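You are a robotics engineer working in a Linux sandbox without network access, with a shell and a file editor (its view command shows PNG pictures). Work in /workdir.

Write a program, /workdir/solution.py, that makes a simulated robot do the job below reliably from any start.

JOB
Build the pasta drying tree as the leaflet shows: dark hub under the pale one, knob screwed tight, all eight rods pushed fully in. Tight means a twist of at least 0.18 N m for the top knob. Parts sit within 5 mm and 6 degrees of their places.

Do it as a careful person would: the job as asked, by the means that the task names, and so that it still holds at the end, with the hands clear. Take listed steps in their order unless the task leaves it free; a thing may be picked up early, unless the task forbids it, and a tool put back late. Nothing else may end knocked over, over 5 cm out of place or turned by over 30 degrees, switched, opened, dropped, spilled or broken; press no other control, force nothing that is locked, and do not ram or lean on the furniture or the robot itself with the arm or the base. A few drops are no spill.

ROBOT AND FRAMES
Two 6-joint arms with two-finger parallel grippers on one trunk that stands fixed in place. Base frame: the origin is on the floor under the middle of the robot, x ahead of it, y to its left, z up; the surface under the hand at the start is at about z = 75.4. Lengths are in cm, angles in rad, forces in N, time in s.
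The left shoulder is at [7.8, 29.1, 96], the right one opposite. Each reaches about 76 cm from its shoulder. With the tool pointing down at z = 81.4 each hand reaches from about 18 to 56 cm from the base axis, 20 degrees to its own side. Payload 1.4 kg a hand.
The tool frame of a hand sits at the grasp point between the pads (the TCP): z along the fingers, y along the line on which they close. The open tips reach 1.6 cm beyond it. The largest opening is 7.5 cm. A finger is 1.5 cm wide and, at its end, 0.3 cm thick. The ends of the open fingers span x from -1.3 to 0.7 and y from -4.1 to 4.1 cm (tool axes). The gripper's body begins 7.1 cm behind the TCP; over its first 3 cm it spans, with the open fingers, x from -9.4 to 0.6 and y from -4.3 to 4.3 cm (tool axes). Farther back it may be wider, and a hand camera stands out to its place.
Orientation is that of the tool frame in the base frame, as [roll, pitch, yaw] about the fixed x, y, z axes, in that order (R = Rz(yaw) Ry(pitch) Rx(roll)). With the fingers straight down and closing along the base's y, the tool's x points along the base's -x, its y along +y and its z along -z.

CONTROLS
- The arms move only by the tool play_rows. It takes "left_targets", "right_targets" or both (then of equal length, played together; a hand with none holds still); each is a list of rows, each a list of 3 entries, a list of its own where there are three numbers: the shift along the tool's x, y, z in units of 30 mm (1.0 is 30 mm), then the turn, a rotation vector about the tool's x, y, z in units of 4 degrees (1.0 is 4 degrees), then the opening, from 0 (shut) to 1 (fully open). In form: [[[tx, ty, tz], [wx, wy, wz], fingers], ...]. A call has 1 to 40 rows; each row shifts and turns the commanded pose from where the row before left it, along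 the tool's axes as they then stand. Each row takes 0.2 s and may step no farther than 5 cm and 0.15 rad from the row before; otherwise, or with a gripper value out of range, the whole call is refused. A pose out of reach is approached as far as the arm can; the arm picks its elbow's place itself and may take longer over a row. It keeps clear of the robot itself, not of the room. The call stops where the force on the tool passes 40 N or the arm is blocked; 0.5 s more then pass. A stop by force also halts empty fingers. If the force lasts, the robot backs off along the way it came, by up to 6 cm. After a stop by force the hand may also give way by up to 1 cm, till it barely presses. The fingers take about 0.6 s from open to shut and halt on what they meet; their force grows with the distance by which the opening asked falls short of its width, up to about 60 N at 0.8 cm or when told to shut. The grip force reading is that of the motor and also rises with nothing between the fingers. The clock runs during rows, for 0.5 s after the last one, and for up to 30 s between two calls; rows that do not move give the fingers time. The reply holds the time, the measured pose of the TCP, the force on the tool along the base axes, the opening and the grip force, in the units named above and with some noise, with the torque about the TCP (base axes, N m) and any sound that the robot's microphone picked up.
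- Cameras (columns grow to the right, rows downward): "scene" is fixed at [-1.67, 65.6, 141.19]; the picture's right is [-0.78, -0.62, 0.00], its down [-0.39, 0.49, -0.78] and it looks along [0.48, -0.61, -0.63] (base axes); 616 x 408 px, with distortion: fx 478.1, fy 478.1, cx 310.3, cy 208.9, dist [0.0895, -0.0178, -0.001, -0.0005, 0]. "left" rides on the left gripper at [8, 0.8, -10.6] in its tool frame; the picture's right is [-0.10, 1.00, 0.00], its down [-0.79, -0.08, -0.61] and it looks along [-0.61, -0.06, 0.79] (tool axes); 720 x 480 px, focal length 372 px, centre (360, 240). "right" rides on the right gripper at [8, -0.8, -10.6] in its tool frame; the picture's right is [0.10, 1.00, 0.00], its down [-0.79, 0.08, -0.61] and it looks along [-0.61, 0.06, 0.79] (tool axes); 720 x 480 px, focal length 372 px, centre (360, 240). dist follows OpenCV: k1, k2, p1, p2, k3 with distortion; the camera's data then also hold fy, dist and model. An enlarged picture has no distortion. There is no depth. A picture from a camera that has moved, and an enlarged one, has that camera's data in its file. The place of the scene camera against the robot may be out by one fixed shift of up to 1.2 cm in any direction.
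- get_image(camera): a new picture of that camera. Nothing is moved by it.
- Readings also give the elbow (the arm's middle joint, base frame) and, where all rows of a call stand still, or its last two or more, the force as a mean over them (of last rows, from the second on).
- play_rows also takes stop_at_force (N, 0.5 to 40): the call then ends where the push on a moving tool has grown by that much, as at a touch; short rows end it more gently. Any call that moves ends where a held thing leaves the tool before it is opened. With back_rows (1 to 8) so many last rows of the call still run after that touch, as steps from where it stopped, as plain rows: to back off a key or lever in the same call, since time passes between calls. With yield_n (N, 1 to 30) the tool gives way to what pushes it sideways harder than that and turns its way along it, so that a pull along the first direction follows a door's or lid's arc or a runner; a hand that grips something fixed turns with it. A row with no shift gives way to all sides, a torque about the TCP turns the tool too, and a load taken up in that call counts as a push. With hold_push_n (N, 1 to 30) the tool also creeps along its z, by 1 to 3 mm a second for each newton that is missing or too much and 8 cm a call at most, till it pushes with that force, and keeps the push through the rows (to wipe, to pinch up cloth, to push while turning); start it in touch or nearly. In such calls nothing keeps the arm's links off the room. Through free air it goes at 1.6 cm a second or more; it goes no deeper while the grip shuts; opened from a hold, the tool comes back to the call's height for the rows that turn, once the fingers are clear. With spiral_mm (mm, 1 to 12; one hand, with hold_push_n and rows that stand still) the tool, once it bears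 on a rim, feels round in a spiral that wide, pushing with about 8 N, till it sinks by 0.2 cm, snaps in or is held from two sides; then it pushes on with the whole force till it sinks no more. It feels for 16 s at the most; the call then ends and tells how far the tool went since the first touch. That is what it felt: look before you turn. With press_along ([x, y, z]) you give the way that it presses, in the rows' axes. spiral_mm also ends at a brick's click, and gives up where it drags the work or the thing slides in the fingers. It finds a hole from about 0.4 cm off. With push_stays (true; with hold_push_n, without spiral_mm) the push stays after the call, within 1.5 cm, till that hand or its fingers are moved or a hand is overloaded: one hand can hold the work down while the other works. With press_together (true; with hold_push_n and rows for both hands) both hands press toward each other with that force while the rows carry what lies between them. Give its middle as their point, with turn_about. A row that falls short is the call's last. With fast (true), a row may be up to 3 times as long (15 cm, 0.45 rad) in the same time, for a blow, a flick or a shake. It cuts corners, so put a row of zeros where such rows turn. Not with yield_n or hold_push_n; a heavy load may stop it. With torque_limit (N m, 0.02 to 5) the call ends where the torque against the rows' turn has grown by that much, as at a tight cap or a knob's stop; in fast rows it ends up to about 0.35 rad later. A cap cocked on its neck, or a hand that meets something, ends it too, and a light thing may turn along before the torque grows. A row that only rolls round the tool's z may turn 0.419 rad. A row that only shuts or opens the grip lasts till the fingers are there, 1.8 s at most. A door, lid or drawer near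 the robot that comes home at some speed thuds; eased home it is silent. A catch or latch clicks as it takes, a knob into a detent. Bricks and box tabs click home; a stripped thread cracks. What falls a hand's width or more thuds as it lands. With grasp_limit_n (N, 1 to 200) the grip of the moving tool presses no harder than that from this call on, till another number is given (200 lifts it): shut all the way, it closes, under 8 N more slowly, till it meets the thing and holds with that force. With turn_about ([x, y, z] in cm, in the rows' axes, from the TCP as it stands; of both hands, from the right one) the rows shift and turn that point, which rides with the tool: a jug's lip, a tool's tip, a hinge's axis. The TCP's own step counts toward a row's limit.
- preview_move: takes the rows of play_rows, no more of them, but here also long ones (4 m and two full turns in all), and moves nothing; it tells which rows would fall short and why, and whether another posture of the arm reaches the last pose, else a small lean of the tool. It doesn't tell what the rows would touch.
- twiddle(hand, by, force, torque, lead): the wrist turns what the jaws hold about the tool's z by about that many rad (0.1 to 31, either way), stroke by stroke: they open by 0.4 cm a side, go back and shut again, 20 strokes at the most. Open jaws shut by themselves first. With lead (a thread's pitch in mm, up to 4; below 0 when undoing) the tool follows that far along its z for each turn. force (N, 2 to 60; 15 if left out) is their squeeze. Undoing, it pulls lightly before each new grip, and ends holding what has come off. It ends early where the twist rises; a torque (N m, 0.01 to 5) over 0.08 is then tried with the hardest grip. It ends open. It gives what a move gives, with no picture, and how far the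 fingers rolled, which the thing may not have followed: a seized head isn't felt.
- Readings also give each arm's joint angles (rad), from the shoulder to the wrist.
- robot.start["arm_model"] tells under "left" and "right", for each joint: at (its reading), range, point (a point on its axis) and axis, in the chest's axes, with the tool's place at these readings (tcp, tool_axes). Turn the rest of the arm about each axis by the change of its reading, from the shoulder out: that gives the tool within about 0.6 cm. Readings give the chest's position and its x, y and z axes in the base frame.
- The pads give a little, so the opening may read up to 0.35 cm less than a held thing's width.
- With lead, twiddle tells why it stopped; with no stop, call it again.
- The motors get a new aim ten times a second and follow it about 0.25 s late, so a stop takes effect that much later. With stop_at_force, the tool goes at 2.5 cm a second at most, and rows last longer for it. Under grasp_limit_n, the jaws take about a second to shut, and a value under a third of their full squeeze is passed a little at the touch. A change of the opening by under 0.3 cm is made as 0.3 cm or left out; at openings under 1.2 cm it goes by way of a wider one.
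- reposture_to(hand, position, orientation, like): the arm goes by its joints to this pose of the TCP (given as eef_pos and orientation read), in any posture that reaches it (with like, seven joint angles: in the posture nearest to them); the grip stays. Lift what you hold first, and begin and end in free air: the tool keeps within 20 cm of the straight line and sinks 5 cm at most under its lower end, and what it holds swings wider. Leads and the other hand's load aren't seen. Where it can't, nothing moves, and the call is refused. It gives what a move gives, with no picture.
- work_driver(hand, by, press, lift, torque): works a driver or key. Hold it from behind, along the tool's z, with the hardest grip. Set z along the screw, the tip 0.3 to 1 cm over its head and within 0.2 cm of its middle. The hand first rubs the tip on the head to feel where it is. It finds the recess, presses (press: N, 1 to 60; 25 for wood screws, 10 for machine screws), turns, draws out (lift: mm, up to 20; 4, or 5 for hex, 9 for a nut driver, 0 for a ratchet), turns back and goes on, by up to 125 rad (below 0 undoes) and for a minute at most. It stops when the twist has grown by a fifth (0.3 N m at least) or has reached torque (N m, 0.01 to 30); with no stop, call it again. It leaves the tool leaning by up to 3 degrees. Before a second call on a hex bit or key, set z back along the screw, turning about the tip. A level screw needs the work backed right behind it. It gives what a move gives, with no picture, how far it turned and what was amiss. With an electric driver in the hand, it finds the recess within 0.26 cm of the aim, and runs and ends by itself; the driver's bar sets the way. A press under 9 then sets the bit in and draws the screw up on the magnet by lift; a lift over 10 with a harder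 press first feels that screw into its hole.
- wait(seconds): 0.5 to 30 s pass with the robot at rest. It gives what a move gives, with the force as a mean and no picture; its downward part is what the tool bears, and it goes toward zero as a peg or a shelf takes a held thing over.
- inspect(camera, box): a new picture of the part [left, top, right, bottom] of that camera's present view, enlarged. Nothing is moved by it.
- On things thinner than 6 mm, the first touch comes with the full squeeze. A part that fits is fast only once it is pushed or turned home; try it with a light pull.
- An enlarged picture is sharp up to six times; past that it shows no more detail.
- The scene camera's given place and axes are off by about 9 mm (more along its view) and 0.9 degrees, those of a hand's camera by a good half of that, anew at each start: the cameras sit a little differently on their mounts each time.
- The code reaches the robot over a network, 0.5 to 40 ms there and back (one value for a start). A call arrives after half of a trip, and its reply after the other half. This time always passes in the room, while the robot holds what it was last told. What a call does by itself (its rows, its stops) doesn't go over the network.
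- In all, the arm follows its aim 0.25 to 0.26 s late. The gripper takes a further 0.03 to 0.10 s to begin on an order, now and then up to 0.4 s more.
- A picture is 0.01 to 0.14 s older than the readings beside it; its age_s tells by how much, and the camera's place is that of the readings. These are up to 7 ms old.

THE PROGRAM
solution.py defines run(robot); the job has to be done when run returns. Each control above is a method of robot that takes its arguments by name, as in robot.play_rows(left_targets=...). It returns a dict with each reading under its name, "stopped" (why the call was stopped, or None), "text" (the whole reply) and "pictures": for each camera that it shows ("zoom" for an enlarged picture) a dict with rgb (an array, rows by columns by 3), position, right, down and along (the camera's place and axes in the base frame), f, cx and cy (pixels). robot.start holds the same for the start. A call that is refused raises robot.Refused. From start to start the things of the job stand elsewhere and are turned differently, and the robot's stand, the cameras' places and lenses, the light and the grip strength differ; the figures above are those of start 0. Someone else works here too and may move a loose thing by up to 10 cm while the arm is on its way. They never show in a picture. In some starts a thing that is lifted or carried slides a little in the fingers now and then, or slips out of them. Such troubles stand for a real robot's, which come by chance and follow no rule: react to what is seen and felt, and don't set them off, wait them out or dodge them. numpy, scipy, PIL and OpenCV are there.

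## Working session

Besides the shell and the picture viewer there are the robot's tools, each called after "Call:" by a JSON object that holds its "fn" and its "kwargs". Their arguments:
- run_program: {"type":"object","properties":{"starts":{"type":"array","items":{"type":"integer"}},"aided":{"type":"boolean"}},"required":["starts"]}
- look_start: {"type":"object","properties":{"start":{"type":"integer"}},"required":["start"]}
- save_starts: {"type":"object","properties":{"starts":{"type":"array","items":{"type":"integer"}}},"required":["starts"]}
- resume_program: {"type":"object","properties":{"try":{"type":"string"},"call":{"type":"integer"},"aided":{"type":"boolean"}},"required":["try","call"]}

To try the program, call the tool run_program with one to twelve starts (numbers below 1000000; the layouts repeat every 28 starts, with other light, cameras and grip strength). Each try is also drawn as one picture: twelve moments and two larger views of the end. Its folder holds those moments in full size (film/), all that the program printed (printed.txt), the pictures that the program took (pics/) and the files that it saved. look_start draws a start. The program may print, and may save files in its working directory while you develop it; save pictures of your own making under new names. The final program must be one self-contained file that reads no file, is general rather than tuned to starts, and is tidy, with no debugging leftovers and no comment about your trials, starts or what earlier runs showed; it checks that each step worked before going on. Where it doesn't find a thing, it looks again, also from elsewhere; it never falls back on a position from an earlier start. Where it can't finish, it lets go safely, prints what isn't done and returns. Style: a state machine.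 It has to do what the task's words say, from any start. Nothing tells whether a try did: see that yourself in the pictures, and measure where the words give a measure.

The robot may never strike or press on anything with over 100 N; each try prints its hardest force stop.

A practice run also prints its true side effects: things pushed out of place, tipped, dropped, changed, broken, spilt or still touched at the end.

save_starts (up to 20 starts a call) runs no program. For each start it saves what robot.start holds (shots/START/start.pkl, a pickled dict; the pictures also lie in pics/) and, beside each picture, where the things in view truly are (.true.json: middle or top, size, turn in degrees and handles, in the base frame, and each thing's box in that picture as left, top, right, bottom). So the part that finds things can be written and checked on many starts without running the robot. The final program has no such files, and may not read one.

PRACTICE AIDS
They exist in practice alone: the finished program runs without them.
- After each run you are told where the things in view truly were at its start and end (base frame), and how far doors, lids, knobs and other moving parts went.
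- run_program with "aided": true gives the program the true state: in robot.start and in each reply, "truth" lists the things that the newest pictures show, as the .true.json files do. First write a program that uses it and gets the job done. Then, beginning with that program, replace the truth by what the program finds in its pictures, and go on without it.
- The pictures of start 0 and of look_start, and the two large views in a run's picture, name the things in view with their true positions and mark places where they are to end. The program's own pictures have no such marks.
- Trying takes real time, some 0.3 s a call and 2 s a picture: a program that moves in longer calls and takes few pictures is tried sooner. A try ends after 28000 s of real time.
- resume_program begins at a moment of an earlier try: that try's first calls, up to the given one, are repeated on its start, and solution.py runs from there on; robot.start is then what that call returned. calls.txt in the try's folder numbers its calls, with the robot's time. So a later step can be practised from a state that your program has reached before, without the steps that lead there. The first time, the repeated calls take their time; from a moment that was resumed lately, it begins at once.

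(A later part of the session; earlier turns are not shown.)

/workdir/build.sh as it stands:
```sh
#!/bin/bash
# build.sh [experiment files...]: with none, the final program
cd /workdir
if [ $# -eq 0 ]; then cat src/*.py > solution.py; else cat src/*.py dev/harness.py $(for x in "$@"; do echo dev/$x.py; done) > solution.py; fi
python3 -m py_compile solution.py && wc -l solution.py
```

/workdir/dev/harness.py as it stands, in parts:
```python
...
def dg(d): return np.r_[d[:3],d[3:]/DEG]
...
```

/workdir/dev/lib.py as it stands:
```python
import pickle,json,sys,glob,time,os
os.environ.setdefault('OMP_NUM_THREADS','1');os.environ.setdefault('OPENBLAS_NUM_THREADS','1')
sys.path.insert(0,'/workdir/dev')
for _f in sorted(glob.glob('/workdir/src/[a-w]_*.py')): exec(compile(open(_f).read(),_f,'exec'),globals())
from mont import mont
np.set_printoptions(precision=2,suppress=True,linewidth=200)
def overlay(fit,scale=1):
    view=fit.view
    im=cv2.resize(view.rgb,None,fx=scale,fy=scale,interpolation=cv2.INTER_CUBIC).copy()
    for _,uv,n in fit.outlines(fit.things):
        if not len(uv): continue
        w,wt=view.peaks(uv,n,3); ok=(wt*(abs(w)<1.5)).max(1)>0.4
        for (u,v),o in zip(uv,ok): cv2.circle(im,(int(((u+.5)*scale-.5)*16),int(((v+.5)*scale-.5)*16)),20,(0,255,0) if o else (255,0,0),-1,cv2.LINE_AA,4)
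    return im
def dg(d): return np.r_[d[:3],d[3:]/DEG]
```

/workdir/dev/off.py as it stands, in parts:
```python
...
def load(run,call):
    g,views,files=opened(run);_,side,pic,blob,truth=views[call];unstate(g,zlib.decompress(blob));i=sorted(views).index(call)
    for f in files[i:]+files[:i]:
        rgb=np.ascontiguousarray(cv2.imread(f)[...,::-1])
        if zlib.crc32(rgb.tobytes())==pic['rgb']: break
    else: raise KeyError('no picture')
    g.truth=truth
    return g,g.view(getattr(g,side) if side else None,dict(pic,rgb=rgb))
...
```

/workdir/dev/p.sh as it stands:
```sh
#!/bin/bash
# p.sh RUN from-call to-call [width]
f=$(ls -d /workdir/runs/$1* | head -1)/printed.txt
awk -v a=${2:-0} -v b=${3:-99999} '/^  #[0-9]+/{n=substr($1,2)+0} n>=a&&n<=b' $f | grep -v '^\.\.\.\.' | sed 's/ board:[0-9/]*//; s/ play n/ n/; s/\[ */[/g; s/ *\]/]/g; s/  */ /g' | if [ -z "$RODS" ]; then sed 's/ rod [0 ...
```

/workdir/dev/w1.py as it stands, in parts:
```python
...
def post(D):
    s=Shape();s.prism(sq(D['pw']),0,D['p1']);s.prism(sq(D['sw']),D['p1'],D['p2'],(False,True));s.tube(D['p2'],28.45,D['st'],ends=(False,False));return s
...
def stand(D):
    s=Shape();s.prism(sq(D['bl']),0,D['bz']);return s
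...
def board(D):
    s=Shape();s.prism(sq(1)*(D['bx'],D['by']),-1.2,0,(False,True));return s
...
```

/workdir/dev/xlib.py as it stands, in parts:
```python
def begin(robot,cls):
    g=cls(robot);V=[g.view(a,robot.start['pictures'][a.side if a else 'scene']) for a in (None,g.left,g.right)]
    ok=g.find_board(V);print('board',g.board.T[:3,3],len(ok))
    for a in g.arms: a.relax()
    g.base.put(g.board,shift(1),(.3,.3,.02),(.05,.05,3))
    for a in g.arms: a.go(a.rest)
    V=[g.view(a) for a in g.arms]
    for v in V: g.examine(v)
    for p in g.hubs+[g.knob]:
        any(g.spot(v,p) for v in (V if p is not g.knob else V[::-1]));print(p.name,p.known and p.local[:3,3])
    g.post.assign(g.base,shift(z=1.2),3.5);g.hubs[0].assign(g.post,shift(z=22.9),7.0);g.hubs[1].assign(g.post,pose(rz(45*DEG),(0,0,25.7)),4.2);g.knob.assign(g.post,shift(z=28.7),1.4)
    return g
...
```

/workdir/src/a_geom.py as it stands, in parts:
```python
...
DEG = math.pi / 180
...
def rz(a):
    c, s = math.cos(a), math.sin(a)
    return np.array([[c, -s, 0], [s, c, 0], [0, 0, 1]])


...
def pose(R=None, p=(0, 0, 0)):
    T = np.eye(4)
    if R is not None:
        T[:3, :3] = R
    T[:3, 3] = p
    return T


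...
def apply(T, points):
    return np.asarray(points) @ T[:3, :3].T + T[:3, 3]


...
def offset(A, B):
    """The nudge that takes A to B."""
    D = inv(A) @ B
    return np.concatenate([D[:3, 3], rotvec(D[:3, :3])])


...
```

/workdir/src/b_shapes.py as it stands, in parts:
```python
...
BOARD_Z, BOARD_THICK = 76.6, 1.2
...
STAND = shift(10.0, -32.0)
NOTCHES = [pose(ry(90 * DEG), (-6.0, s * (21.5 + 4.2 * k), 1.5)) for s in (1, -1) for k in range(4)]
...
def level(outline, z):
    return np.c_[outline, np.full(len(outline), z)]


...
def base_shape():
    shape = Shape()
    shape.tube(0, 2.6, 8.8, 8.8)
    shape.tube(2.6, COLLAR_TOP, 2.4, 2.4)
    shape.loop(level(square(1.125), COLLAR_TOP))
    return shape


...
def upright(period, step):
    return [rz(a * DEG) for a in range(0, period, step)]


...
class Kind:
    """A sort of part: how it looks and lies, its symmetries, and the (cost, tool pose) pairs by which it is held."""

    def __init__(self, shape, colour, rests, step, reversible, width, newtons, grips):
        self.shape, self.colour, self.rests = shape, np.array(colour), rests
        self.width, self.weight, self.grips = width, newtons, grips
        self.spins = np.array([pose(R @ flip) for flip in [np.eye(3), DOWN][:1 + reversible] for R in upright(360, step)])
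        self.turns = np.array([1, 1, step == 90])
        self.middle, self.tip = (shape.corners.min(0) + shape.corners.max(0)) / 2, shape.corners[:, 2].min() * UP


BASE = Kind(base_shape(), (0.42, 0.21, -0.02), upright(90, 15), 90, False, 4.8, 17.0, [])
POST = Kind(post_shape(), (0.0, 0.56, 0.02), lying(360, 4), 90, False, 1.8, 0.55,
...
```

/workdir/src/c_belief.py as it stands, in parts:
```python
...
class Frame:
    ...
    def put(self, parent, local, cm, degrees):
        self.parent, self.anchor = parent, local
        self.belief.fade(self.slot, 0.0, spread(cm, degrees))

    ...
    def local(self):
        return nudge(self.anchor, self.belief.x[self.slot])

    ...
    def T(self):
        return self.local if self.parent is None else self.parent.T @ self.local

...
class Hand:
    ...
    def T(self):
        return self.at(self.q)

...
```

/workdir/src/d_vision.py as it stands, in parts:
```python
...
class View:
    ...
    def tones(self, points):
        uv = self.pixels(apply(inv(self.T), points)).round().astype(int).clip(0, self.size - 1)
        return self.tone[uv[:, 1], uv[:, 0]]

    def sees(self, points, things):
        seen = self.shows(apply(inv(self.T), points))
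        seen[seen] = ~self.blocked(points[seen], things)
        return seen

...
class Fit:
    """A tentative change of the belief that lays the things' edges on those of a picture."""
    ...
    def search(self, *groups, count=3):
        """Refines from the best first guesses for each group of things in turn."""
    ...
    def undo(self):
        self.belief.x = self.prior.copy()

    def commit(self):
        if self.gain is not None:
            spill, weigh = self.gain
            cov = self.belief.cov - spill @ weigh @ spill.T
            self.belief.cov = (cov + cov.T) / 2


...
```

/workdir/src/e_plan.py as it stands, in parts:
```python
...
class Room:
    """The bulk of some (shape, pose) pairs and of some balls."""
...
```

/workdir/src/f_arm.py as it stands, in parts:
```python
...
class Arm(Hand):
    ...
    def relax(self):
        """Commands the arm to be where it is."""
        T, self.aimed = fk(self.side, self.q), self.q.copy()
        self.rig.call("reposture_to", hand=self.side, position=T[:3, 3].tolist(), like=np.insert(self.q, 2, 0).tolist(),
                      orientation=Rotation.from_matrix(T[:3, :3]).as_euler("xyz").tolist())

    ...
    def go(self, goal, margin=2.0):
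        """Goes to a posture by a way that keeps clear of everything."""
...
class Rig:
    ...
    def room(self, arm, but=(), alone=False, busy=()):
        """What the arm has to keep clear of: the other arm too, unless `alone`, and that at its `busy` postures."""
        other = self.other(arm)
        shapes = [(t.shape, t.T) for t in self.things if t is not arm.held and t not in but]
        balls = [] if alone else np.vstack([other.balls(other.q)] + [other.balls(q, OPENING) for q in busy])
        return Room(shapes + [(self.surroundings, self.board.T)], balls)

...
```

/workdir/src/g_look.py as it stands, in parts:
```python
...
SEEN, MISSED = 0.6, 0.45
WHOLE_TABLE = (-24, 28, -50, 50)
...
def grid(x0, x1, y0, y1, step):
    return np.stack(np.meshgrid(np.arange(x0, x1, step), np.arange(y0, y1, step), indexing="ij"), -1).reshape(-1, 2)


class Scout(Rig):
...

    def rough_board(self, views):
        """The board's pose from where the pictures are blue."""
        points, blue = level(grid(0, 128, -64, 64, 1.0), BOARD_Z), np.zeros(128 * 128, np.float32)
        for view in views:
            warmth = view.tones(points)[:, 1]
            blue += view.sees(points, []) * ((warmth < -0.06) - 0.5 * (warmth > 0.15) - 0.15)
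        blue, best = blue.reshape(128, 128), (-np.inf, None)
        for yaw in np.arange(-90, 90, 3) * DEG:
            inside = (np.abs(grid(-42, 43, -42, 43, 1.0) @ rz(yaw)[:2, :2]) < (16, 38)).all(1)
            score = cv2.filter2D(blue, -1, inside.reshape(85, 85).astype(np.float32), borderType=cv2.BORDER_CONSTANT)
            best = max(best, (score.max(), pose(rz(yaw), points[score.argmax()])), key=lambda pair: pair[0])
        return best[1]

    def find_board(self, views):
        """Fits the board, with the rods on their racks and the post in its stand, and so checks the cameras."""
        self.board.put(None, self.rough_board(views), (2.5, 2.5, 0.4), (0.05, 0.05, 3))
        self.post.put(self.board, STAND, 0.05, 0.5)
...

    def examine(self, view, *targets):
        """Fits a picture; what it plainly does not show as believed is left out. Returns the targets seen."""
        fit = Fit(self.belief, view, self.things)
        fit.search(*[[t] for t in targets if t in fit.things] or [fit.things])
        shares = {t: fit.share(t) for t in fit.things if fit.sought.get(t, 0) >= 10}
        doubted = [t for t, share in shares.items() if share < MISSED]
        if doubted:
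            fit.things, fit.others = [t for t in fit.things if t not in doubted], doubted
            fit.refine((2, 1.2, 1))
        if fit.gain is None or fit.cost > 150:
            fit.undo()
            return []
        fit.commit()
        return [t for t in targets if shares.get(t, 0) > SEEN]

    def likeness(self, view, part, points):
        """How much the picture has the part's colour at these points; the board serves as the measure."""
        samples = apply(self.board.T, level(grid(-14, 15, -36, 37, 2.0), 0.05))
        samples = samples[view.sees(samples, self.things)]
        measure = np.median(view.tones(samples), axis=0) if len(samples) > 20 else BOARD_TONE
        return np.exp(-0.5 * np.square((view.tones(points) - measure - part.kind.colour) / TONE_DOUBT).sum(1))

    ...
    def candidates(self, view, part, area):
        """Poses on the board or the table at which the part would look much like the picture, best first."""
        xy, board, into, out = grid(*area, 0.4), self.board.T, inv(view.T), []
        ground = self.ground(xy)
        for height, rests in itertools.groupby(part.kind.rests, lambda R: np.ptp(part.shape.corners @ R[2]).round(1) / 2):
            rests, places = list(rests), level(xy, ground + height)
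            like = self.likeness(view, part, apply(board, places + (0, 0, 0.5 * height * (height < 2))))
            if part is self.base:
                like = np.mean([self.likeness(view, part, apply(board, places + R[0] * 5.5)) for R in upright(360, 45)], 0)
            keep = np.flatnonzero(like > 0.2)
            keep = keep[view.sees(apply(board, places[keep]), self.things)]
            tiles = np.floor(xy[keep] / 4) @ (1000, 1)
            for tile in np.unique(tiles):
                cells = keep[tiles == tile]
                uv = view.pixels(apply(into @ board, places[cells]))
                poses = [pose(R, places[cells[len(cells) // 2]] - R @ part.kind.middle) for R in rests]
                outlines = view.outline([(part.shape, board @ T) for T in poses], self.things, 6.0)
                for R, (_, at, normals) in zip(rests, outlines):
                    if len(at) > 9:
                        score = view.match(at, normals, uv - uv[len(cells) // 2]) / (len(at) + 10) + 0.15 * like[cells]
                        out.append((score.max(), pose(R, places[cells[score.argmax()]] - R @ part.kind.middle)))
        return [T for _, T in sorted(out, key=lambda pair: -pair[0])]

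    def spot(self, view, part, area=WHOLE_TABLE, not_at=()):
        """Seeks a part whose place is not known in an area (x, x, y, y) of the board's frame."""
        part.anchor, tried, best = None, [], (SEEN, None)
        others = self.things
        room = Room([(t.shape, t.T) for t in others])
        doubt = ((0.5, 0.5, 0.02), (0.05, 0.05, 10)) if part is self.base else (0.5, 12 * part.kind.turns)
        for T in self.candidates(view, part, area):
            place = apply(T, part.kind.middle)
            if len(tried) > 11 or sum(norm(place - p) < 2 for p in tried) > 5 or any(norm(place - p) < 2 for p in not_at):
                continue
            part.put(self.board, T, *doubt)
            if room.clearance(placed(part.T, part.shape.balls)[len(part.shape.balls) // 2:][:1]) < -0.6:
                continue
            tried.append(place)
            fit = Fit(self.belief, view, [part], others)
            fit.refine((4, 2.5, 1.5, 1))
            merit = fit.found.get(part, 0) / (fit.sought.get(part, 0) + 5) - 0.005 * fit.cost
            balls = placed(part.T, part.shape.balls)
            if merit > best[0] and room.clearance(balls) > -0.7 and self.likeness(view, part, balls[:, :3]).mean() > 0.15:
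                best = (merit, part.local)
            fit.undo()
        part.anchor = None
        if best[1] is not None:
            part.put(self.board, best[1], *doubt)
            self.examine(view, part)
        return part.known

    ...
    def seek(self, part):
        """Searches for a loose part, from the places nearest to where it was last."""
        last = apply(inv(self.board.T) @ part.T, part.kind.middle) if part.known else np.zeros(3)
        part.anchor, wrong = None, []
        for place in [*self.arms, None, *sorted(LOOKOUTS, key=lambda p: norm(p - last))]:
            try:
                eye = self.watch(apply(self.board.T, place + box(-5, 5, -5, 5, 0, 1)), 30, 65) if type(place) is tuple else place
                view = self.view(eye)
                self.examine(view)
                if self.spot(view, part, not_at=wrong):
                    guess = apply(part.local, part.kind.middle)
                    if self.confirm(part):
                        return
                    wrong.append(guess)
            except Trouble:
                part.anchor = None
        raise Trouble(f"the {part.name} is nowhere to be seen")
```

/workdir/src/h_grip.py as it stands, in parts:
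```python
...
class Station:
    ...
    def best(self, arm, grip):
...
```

```bash
cd /workdir; python3 - <<'E'
p='src/g_look.py';s=open(p).read()
a=s.index('    def rough_board');b=s.index('    def examine')
s=s[:a]+'''    def rough_boards(self, views):
        """Likely poses of the board, best first: where the pictures are blue, with wood all round."""
        points, blue, out = level(grid(0, 128, -64, 64, 1.0), BOARD_Z), np.zeros(128 * 128, np.float32), []
        for view in views:
            warmth = view.tones(points)[:, 1]
            blue += view.sees(points, []) * (1.0 * (warmth < -0.06) - (warmth > 0.15))
        for yaw in np.arange(-90, 90, 3) * DEG:
            beyond = (np.abs(grid(-46, 47, -46, 47, 1.0) @ rz(yaw)[:2, :2]) - (16, 38)).max(1).reshape(93, 93)
            pattern = np.select([beyond < -6, beyond < 0, beyond < 4], [0.3, 1.0, -1.5]).astype(np.float32)
            score = cv2.filter2D(blue.reshape(128, 128), -1, pattern, borderType=cv2.BORDER_CONSTANT)
            tops = np.flatnonzero(score >= cv2.dilate(score, np.ones((9, 9))))
            out += [(score.flat[i], pose(rz(yaw), points[i])) for i in tops if score.flat[i] > 0.5 * score.max() > 0]
        return [T for _, T in sorted(out, key=lambda pair: -pair[0])]

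    def fit_board(self, views, guess):
        """Fits the board, with the rods on their racks and the post in its stand. Returns how many views agree."""
        self.board.put(None, guess, (2.5, 2.5, 0.4), (0.05, 0.05, 3))
        self.post.put(self.board, STAND, 0.05, 0.5)
        for rod, notch in zip(self.rods, NOTCHES):
            rod.put(self.board, notch, (0.02, 0.04, 0.3), 0.15 * rod.kind.turns)
        fitted = []
        for view in views + views:
            if view not in fitted:
                fit = Fit(self.belief, view, self.things)
                fit.search(fit.things, count=5)
                if sum(fit.found.values()) > max(120, SEEN * sum(fit.sought.values())):
                    fit.commit()
                    fitted.append(view)
                else:
                    fit.undo()
        return len(fitted)

    def find_board(self, views):
        x, cov = self.belief.x, self.belief.cov
        for guess in self.rough_boards(views)[:6]:
            self.belief.x, self.belief.cov = x.copy(), cov.copy()
            if self.fit_board(views, guess) == len(views):
                return True
        self.belief.x, self.belief.cov = x, cov
        for thing in self.things:
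            thing.anchor = None
        return False

'''+s[b:]
s=s.replace('''            like = self.likeness(view, part, apply(board, places + (0, 0, 0.5 * height * (height < 2))))
            if part is self.base:
                like = np.mean([self.likeness(view, part, apply(board, places + R[0] * 5.5)) for R in upright(360, 45)], 0)
''','''            like = self.likeness(view, part, apply(board, places + (0, 0, 0.5 * height)))
''')
s=s.replace('''        samples = apply(self.board.T, level(grid(-14''','''        if part.kind.colour is None:
            return np.ones(len(points))
        samples = apply(self.board.T, level(grid(-14''')
s=s.replace("keep = keep[view.sees(apply(board, places[keep]), self.things)]","keep = keep[view.sees(apply(board, places[keep] + (0, 0, height)), self.things)]")
s=s.replace("def spot(self, view, part, area=WHOLE_TABLE, not_at=()):","def spot(self, view, part, area=WHOLE_TABLE, not_at=(), bar=SEEN):").replace("None, [], (SEEN, None)","None, [], (bar, None)")
s=s.replace("if self.spot(view, part, not_at=wrong):","if self.spot(view, part, not_at=wrong, bar=MISSED):")
s=s.replace("        return best[1]\n\n\n\n    def watch","        return best[1]\n\n    def watch")
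if not s.endswith('\n\n\n'): s=s.rstrip('\n')+'\n\n\n'
open(p,'w').write(s)
p='src/b_shapes.py';s=open(p).read()
s=s.replace("shape, np.array(colour), rests","shape, colour, rests").replace("Kind(base_shape(), (0.42, 0.21, -0.02),","Kind(base_shape(), None,")
open(p,'w').write(s)
p='src/f_arm.py';s=open(p).read()
s=s.replace("        return Room(shapes + [(self.surroundings, self.board.T)], balls)","        return Room(shapes + [(self.surroundings, self.board.T)] if shapes else [], balls)")
open(p,'w').write(s)
p='dev/xlib.py';s=open(p).read()
a=s.index('def begin');b=s.index('    for p in g.hubs+[g.knob]:')
s=s[:a]+'''def begin(robot,cls):
    g=cls(robot)
    for a in g.arms: a.relax()
    for a in g.arms: a.go(a.rest)
    V=[g.view(a) for a in g.arms];print('board',g.find_board(V),g.board.T[:3,3])
    g.examine(g.view(None))
'''+s[b:].replace('g.hubs+[g.knob]:','[g.base]+g.hubs+[g.knob]:').replace('g.spot(v,p)','g.spot(v,p,bar=.5)')
open(p,'w').write(s)
E
cat > dev/t6.py <<'E'
from off import *
for run in ('013_start18','013_start24'):
    g,v0=load(run,5);g,v1=load(run,6);V=[v0,v1]
    for t in g.things: t.anchor=None
    t=time.time();print([T[:3,3] for T in g.rough_boards(V)[:6]]);print(g.find_board(V),g.board.T[:3,3],time.time()-t)
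    for p in [g.base]+g.hubs+[g.knob]:
        t=time.time();print(p.name,any(g.spot(v,p,bar=.5) for v in (V if p is not g.knob else V[::-1])),p.known and dg(offset(np.eye(4),p.local)),time.time()-t)
g,v=load('013_start18',9)
p=g.base;x,y,_=p.local[:3,3];print(g.spot(v,p,(x-3,x+3,y-3,y+3)),p.known and dg(offset(np.eye(4),p.local)))
E
python3 dev/t6.py
```

```text
[array([43. ,  4. , 76.6]), array([42. ,  4. , 76.6]), array([42. ,  3. , 76.6]), array([41. ,  3. , 76.6]), array([42. ,  4. , 76.6]), array([ 43. , -14. ,  76.6])]
True [41.6   3.65 76.61] 0.9023561477661133
base True [ 1.05 -0.03 -0.   -0.01 -0.   58.56] 1.7839069366455078
dark hub True [10.08 22.98  1.33 -1.02  0.22 -1.11] 0.7547905445098877
pale hub True [10.02 32.48  1.42 -0.18  0.18 -0.33] 1.3427460193634033
knob True [  7.29 -25.24   1.35  -5.44   2.68   0.02] 0.6429886817932129
[array([54. ,  3. , 76.6]), array([54. , -6. , 76.6]), array([54. ,  3. , 76.6]), array([53. ,  2. , 76.6]), array([ 54. , -14. ,  76.6]), array([54. , -6. , 76.6])]
True [56.    2.78 76.57] 1.717320442199707
base True [ 1.49  0.48  0.   -0.    0.   81.59] 1.8747951984405518
dark hub True [10.89 23.03  1.09 -1.48  0.44 -0.64] 0.8559880256652832
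pale hub True [10.51 32.44  1.27 -1.43  2.64 -1.88] 1.4698898792266846
knob True [-10.72 -39.58   0.27  29.    78.   -32.23] 0.8021066188812256
True [ 1.03 -0.01 -0.   -0.01  0.   90.14]
```

```bash
cd /workdir; ./build.sh xlib x3
```

```text
1721 solution.py
```

Call:
{"fn": "run_program", "kwargs": {"starts": [0,18,24], "aided": true}}

```text
start 0: the program ran to its end; ended at 20 s after 10 calls; force stops 0; side effects: none; picture: runs/014_start0/film.png
truly, at the start (base frame, cm): square post middle [57.0, -24.0, 90.8], turned -90.0 degrees; dark hub middle [57.0, 31.0, 78.0], turned -90.0 degrees; drying rod middle [41.0, 29.5, 78.1], turned 0.0 degrees; drying rod middle [41.0, 33.7, 78.1], turned 0.0 degrees; drying rod middle [41.0, 37.9, 78.1], turned 0.0 degrees; drying rod middle [41.0, 42.1, 78.1], turned 0.0 degrees; pale hub middle [57.0, 40.5, 78.0], turned -90.0 degrees; drying rod middle [41.0, -13.5, 78.1], turned 0.0 degrees; drying rod middle [41.0, -17.7, 78.1], turned 0.0 degrees; drying rod middle [41.0, -21.9, 78.1], turned 0.0 degrees; drying rod middle [41.0, -26.1, 78.1], turned 0.0 degrees; top knob middle [49.5, -9.5, 78.2], turned -70.0 degrees; marble base middle [48.0, 8.0, 78.9], turned -90.0 degrees; blue work board middle [47.0, 8.0, 77.5], turned -90.0 degrees
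truly, at the end (base frame, cm): square post middle [57.0, -24.0, 90.8], turned -90.0 degrees; dark hub middle [57.0, 31.0, 78.0], turned -90.0 degrees; drying rod middle [41.0, 29.5, 78.1], turned 0.0 degrees; drying rod middle [41.0, 33.7, 78.1], turned 0.0 degrees; drying rod middle [41.0, 37.9, 78.1], turned 0.0 degrees; drying rod middle [41.0, 42.1, 78.1], turned 0.0 degrees; pale hub middle [57.0, 40.5, 78.0], turned -90.0 degrees; drying rod middle [41.0, -13.5, 78.1], turned 0.0 degrees; drying rod middle [41.0, -17.7, 78.1], turned 0.0 degrees; drying rod middle [41.0, -21.9, 78.1], turned 0.0 degrees; drying rod middle [41.0, -26.1, 78.1], turned 0.0 degrees; top knob middle [49.5, -9.5, 78.2], turned -70.0 degrees; marble base middle [48.0, 8.0, 78.9], turned -90.0 degrees; blue work board middle [47.0, 8.0, 77.5], turned -90.0 degrees; pasta tree leaflet middle [77.5, 8.0, 88.7], turned -90.0 degrees
ions (has 0, gufunc core with signature (n?,k),(k,m?)->(n?,m?) requires 1)
...................................................................................................................................................................................................................................................................................................................................................................................................................................................................................................................................................................................................................................................................................................................................................................................................................................................................................................................................................................................................................................................................................................................................................................................................................................................................................................................................................................................................................................................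.............................................................................................................................................................................................................................................................................................................................................................................................................................................................................................................................................................................................................................................................................................................................................................................................................................................................................................................................................................................................................................................
wall 31 cpu 10 calls 10

start 18: the program ran to its end; ended at 208 s after 117 calls; force stops 0; side effects: pasta hub is still touched; picture: runs/014_start18/film.png
truly, at the start (base frame, cm): square post middle [52.0, -29.0, 90.8], turned -90.0 degrees; dark hub middle [52.0, 26.0, 78.0], turned -90.0 degrees; drying rod middle [36.0, 24.5, 78.1], turned 0.0 degrees; drying rod middle [36.0, 28.7, 78.1], turned 0.0 degrees; drying rod middle [36.0, 32.9, 78.1], turned 0.0 degrees; drying rod middle [36.0, 37.1, 78.1], turned 0.0 degrees; pale hub middle [52.0, 35.5, 78.0], turned -90.0 degrees; drying rod middle [36.0, -18.5, 78.1], turned 0.0 degrees; drying rod middle [36.0, -22.7, 78.1], turned 0.0 degrees; drying rod middle [36.0, -26.9, 78.1], turned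 0.0 degrees; drying rod middle [36.0, -31.1, 78.1], turned 0.0 degrees; top knob middle [49.4, -22.2, 78.2], turned -14.0 degrees; marble base middle [43.0, 3.0, 78.9], turned -90.0 degrees; blue work board middle [42.0, 3.0, 77.5], turned -90.0 degrees
truly, at the end (base frame, cm): square post middle [43.1, 2.9, 92.0], turned -90.0 degrees; dark hub middle [43.2, 2.8, 100.7], turned -90.0 degrees; drying rod middle [36.0, 24.5, 78.1], turned 0.0 degrees; drying rod middle [36.0, 28.7, 78.1], turned 0.0 degrees; drying rod middle [36.0, 32.9, 78.1], turned 0.0 degrees; drying rod middle [36.0, 37.1, 78.1], turned 0.0 degrees; pale hub middle [43.2, 2.5, 106.3], turned -135.0 degrees; drying rod middle [36.0, -18.5, 78.1], turned 0.0 degrees; drying rod middle [36.0, -22.7, 78.1], turned 0.0 degrees; drying rod middle [36.0, -26.9, 78.1], turned 0.0 degrees; drying rod middle [36.0, -31.1, 78.1], turned 0.0 degrees; top knob middle [49.4, -22.2, 78.2], turned -14.0 degrees; marble base middle [43.0, 3.0, 78.9], turned -90.0 degrees; blue work board middle [42.0, 3.0, 77.5], turned -90.0 degrees; pasta tree leaflet middle [72.5, 3.0, 88.7], turned -90.0 degrees
                                                     ^^^^
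AssertionError
.................................................................................................................................................................................................................................................................................................................................................................................................................................................................................................................................................................................................................................................................................................................................................................................................................................................................................................................................................................................................................................................................................................................................................................................................................................................................................................................................................................................................................................................................................................................................................................................................................................................................................................................................................................................................................................................................................................................................................................................................................................................................................................................................................................................................................................................................................................................................................................................................................................................................................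...............
wall 411 cpu 25 calls 117

start 24: the program ran to its end; ended at 62 s after 33 calls; force stops 0; side effects: pasta post is still touched; picture: runs/014_start24/film.png
truly, at the start (base frame, cm): square post middle [67.0, -29.0, 90.8], turned -90.0 degrees; dark hub middle [67.0, 26.0, 78.0], turned -90.0 degrees; drying rod middle [51.0, 24.5, 78.1], turned 0.0 degrees; drying rod middle [51.0, 28.7, 78.1], turned 0.0 degrees; drying rod middle [51.0, 32.9, 78.1], turned 0.0 degrees; drying rod middle [51.0, 37.1, 78.1], turned 0.0 degrees; pale hub middle [67.0, 35.5, 78.0], turned -90.0 degrees; drying rod middle [51.0, -18.5, 78.1], turned 0.0 degrees; drying rod middle [51.0, -22.7, 78.1], turned 0.0 degrees; drying rod middle [51.0, -26.9, 78.1], turned 0.0 degrees; drying rod middle [51.0, -31.1, 78.1], turned 0.0 degrees; top knob middle [44.7, -36.5, 77.6], turned 131.0 degrees
truly, at the end (base frame, cm): square post middle [57.9, 3.2, 96.0], turned -90.0 degrees; dark hub middle [67.0, 26.0, 78.0], turned -90.0 degrees; drying rod middle [51.0, 24.5, 78.1], turned 0.0 degrees; drying rod middle [51.0, 28.7, 78.1], turned 0.0 degrees; drying rod middle [51.0, 32.9, 78.1], turned 0.0 degrees; drying rod middle [51.0, 37.1, 78.1], turned 0.0 degrees; pale hub middle [67.0, 35.5, 78.0], turned -90.0 degrees; drying rod middle [51.0, -18.5, 78.1], turned 0.0 degrees; drying rod middle [51.0, -22.7, 78.1], turned 0.0 degrees; drying rod middle [51.0, -26.9, 78.1], turned 0.0 degrees; drying rod middle [51.0, -31.1, 78.1], turned 0.0 degrees; top knob middle [44.7, -36.5, 77.6], turned 131.0 degrees; marble base middle [58.0, 3.0, 78.9], turned -90.0 degrees; blue work board middle [57.0, 3.0, 77.5], turned -90.0 degrees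; pasta tree leaflet middle [87.5, 3.0, 88.7], turned -90.0 degrees
ould not be lined up")
<run_path>.Trouble: the post could not be lined up
..................................................................................................................................................................................................................................................................................................................................................................................................................................................................................................................................................................................................................................................................................................................................................................................................................................................................................................................................................................................................................................................................................................................................................................................................................................................................................................................................................................................................................................................................................................................................................................................................................................................................................................................................................................................................................................................................................................................................................................................................................................................................................................................................................................................................................................................................................................................................................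..............................................................................................................................................
wall 105 cpu 15 calls 33
```

```bash
cd /workdir; dev/p.sh 014_start0 0 100 200 | tail -22; echo; dev/p.sh 014_start24 10 100 230
```

```text
 #7 look left f372 hand[-0. 0.01 0.02 0.01 -0.01 0.01] base:44/92 post:3/5 dark hub:38/41 | dark hub[-0.34 0.01 0.22 0.2 0.32 0.93]
dark hub [11.69 23.07 1.62]
 #7 look left f372 hand[0. 0. 0.01 0.01 -0.01 0.01] base:44/92 post:3/5 dark hub:39/43 pale hub:27/32 | pale hub[-0.01 -0.01 -0.01 -0.52 -0.18 0.69]
pale hub [10.48 32.55 1.51]
 #7 look right f372 hand[-0.04 -0.04 -0.01 -0.08 0.08 -0.01] base:27/67 post:68/75 knob:14/17 | knob[0.1 0.04 -0.08 -2.21 0.04 -0.07]
knob [1.01 -17.42 1.41]
 #8 t18.9 L n15 p[50.2 7.74 90.14] lag[0.2 0.96 -1.21 0.56 -0.06 -0.01] F[0.1 0.4 0.1] M[0.04 0.07 -0.04] g7.5 0 
 #9 look left f372 hand[-0.37 0.81 -0.2 -0.43 -0.71 -0.74] base:32/136 post:55/64 knob:16/28 | 
Traceback (most recent call last):
 File "solution.py", line 1683, in run
 try: experiment(Tap(robot))
 ~~~~~~~~~~^^^^^^^^^^^^
 File "solution.py", line 1716, in experiment
 print(g.confirm(g.base),g.base.local)
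 ^^^^^^^^^^^^
 File "solution.py", line 512, in local
 return nudge(self.anchor, self.belief.x[self.slot])
 File "solution.py", line 84, in nudge
 return T @ pose(rot(d[3:]), d[:3])
 ~~^~~~~~~~~~~~~~~~~~~~~~~~~
ValueError: matmul: Input operand 0 does not have enough dimensions (has 0, gufunc core with signature (n?,k),(k,m?)->(n?,m?) requires 1)
wall 31 cpu 10 calls 10

 #10 look left f768 hand[0.02 -0.02 -0.01 -0.15 -0.09 -0.03] base:240/272 | base[-0. -0. -0.01 0.04 0.18 -0.01]
True [[1. -0. 0. 1.77]
 [0. 1. -0. 0.16]
 [-0. 0. 1. -0.]
 [0. 0. 0. 1.]]
plan post 0.46958475795400395 right None 0.05791250200000064
 #11 t20.8 R n1 p[27.7 -31.51 101.69] lag[-0.02 -0.03 0.33 -0.54 -0.07 0.] F[0.7 0.1 2.2] M[-0.03 0.03 0.01] g3.71 0 
 #12 t24.3 R n15 p[62.37 -29.31 91.61] lag[-0.04 0.66 -0.14 -0.92 -0.04 -0.] F[-2.5 -0.3 1.3] M[-0.04 0.09 0.01] g3.71 0 
 #13 look right f372 hand[0.27 0.54 -0.87 -0.44 0.14 0.55] post:108/115 | post[1.21 -0.8 0.03 -0.65 2.23 -0.62]
 #14 t28.9 R n19 p[67.93 -29.2 90.14] lag[-0.04 0.1 -0.06 -0.03 -0.27 -0.03] F[-2.3 0.3 0.3] M[-0.01 -0.03 -0.02] g3.71 0 
 #15 t30.0 R n1 p[67.93 -29.19 90.14] lag[-0.07 0.1 -0.06 -0.03 -0.29 -0.03] F[-2.5 0. 0.2] M[0. -0.06 0.] g1.73 51 {'grasp_limit_n': 200} 
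 #16 t32.1 R n8 p[67.86 -29.21 95.99] lag[0.03 -0.51 -0.8 -0.2 0.03 -0.02] F[-1.1 0.1 -2.1] M[0.02 -0.12 -0.05] g1.73 51 
 #17 look right f372 hand[0. 0. 0. 0. 0. 0.] post:96/102 | post[0.33 -0.12 -0. -0.52 -1.42 0.66]
 #18 t36.4 L n17 p[28.08 30.76 101.35] lag[-0.47 -0.21 0.11 0.56 -0.48 -0.17] F[1.9 -1.2 0.8] M[0.07 -0.03 0.03] g7.49 0 
 #19 t39.3 R n12 p[58.71 2.98 97.94] lag[0.1 0.23 -0.44 -0.57 0.3 -0.17] F[-2.6 -2.4 -1.] M[0.02 -0.01 0.04] g1.73 51 
 #20 t43.1 L n15 p[55.21 14.77 88.19] lag[0.14 0.14 0.24 -0.57 -0.2 -0.23] F[-4. 0.3 -0.1] M[0.03 0.03 0.02] g7.49 0 
 #21 look left f372 hand[0.22 -0.04 -0.2 0.11 0.14 0.61] base:121/133 post:54/58 knob:4/5 | base[-0.1 -0.3 0.09 -0.27 0.38 0.25]
 #22 look left f852 hand[0.05 -0.05 -0.04 0. -0.07 0.23] base:206/218 post:114/121 knob:6/9 | post[0.01 -0.01 0. 0.04 -0.22 -0.77]
 #23 look right f372 hand[0.01 -0.02 -0.07 0.17 -0.09 0.1] post:98/104 | post[0.03 0.05 -0. 0.15 0.21 0.43]
 #24 t48.8 R n16 p[58.76 3.01 95.63] lag[-0.05 -0.16 -0.15 -0.72 0.06 0.19] F[1. 0. -0.7] M[-0.02 0. 0.03] g1.73 51 
 #25 look left f1141 hand[-0. -0.04 0.01 0.02 -0.04 0.07] base:197/207 post:90/99 | post[0.03 -0.03 0.01 0. 0.01 -0.32] base[0.01 -0. -0.01 0.02 0.06 -0.21]
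 #26 look right f372 hand[-0. -0.01 -0.02 0.09 -0.06 0.07] post:100/105 | post[-0. 0.01 -0.01 0.01 0.09 0.18]
 #27 t53.3 R n15 p[58.82 2.98 95.42] lag[-0.08 -0.31 -0.09 -0.71 -0.1 0.1] F[-0.2 -0.7 -0.9] M[-0.02 0.01 0.01] g1.73 51 
 #28 look left f1140 hand[0.01 -0.04 -0.01 -0.03 -0.01 0.02] base:188/197 post:93/102 | post[0. 0.01 -0.01 -0.03 -0. -0.13] base[0. -0.01 -0. -0. 0.04 -0.18]
 #29 look right f372 hand[-0. -0.01 -0.01 0.07 -0.05 0.05] post:99/105 | post[-0. 0. -0.01 0.01 0.06 0.12]
 #30 t57.7 R n15 p[58.81 2.96 95.23] lag[-0.04 -0.23 -0.75 -0.06 0.18 0.15] F[-2.6 -2.9 -0.9] M[-0.02 0.01 -0.03] g1.73 51 
 #31 t61.2 R n15 p[58.89 2.95 95.37] lag[-0.01 -0.38 -0.21 -0.78 0.1 0.1] F[1.2 0.1 -2.2] M[-0.03 0.01 -0.05] g1.73 51 
 #32 look left f1141 hand[-0.01 -0.03 -0.02 -0.04 -0.03 0.] base:185/194 post:94/102 | post[-0.03 0.02 -0.05 -0.04 0. -0.06] base[-0.01 -0. -0.03 0.01 0.03 -0.18]
 #33 look right f372 hand[-0. -0.01 -0.01 0.05 -0.02 0.03] post:99/105 | post[-0. 0. -0. 0.01 0.03 0.07]
Traceback (most recent call last):
 File "solution.py", line 1683, in run
 try: experiment(Tap(robot))
 ~~~~~~~~~~^^^^^^^^^^^^
 File "solution.py", line 1717, in experiment
 seat(g,g.post,35);snapshot(g,'post')
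 ~~~~^^^^^^^^^^^^^
 File "solution.py", line 1712, in seat
 a=fetch(g,p);present(g,a,p,dip);h=g.push_home(a,p,4.5);print('pushed',dg(p.error));assert h<.3
 ~~~~~~~^^^^^^^^^^^
 File "solution.py", line 1710, in present
 o.go(g.vantage(o,patch(g.mouth(p),1.5,(-1,2)),18,dip,busy=g.path_of(a,p)));g.align(a,p,o);print('aligned',dg(p.error),p.doubt())
 ~~~~~~~^^^^^^^
 File "solution.py", line 1584, in align
 raise Trouble(f"the {part.name} could not be lined up")
<run_path>.Trouble: the post could not be lined up
wall 105 cpu 15 calls 33
```

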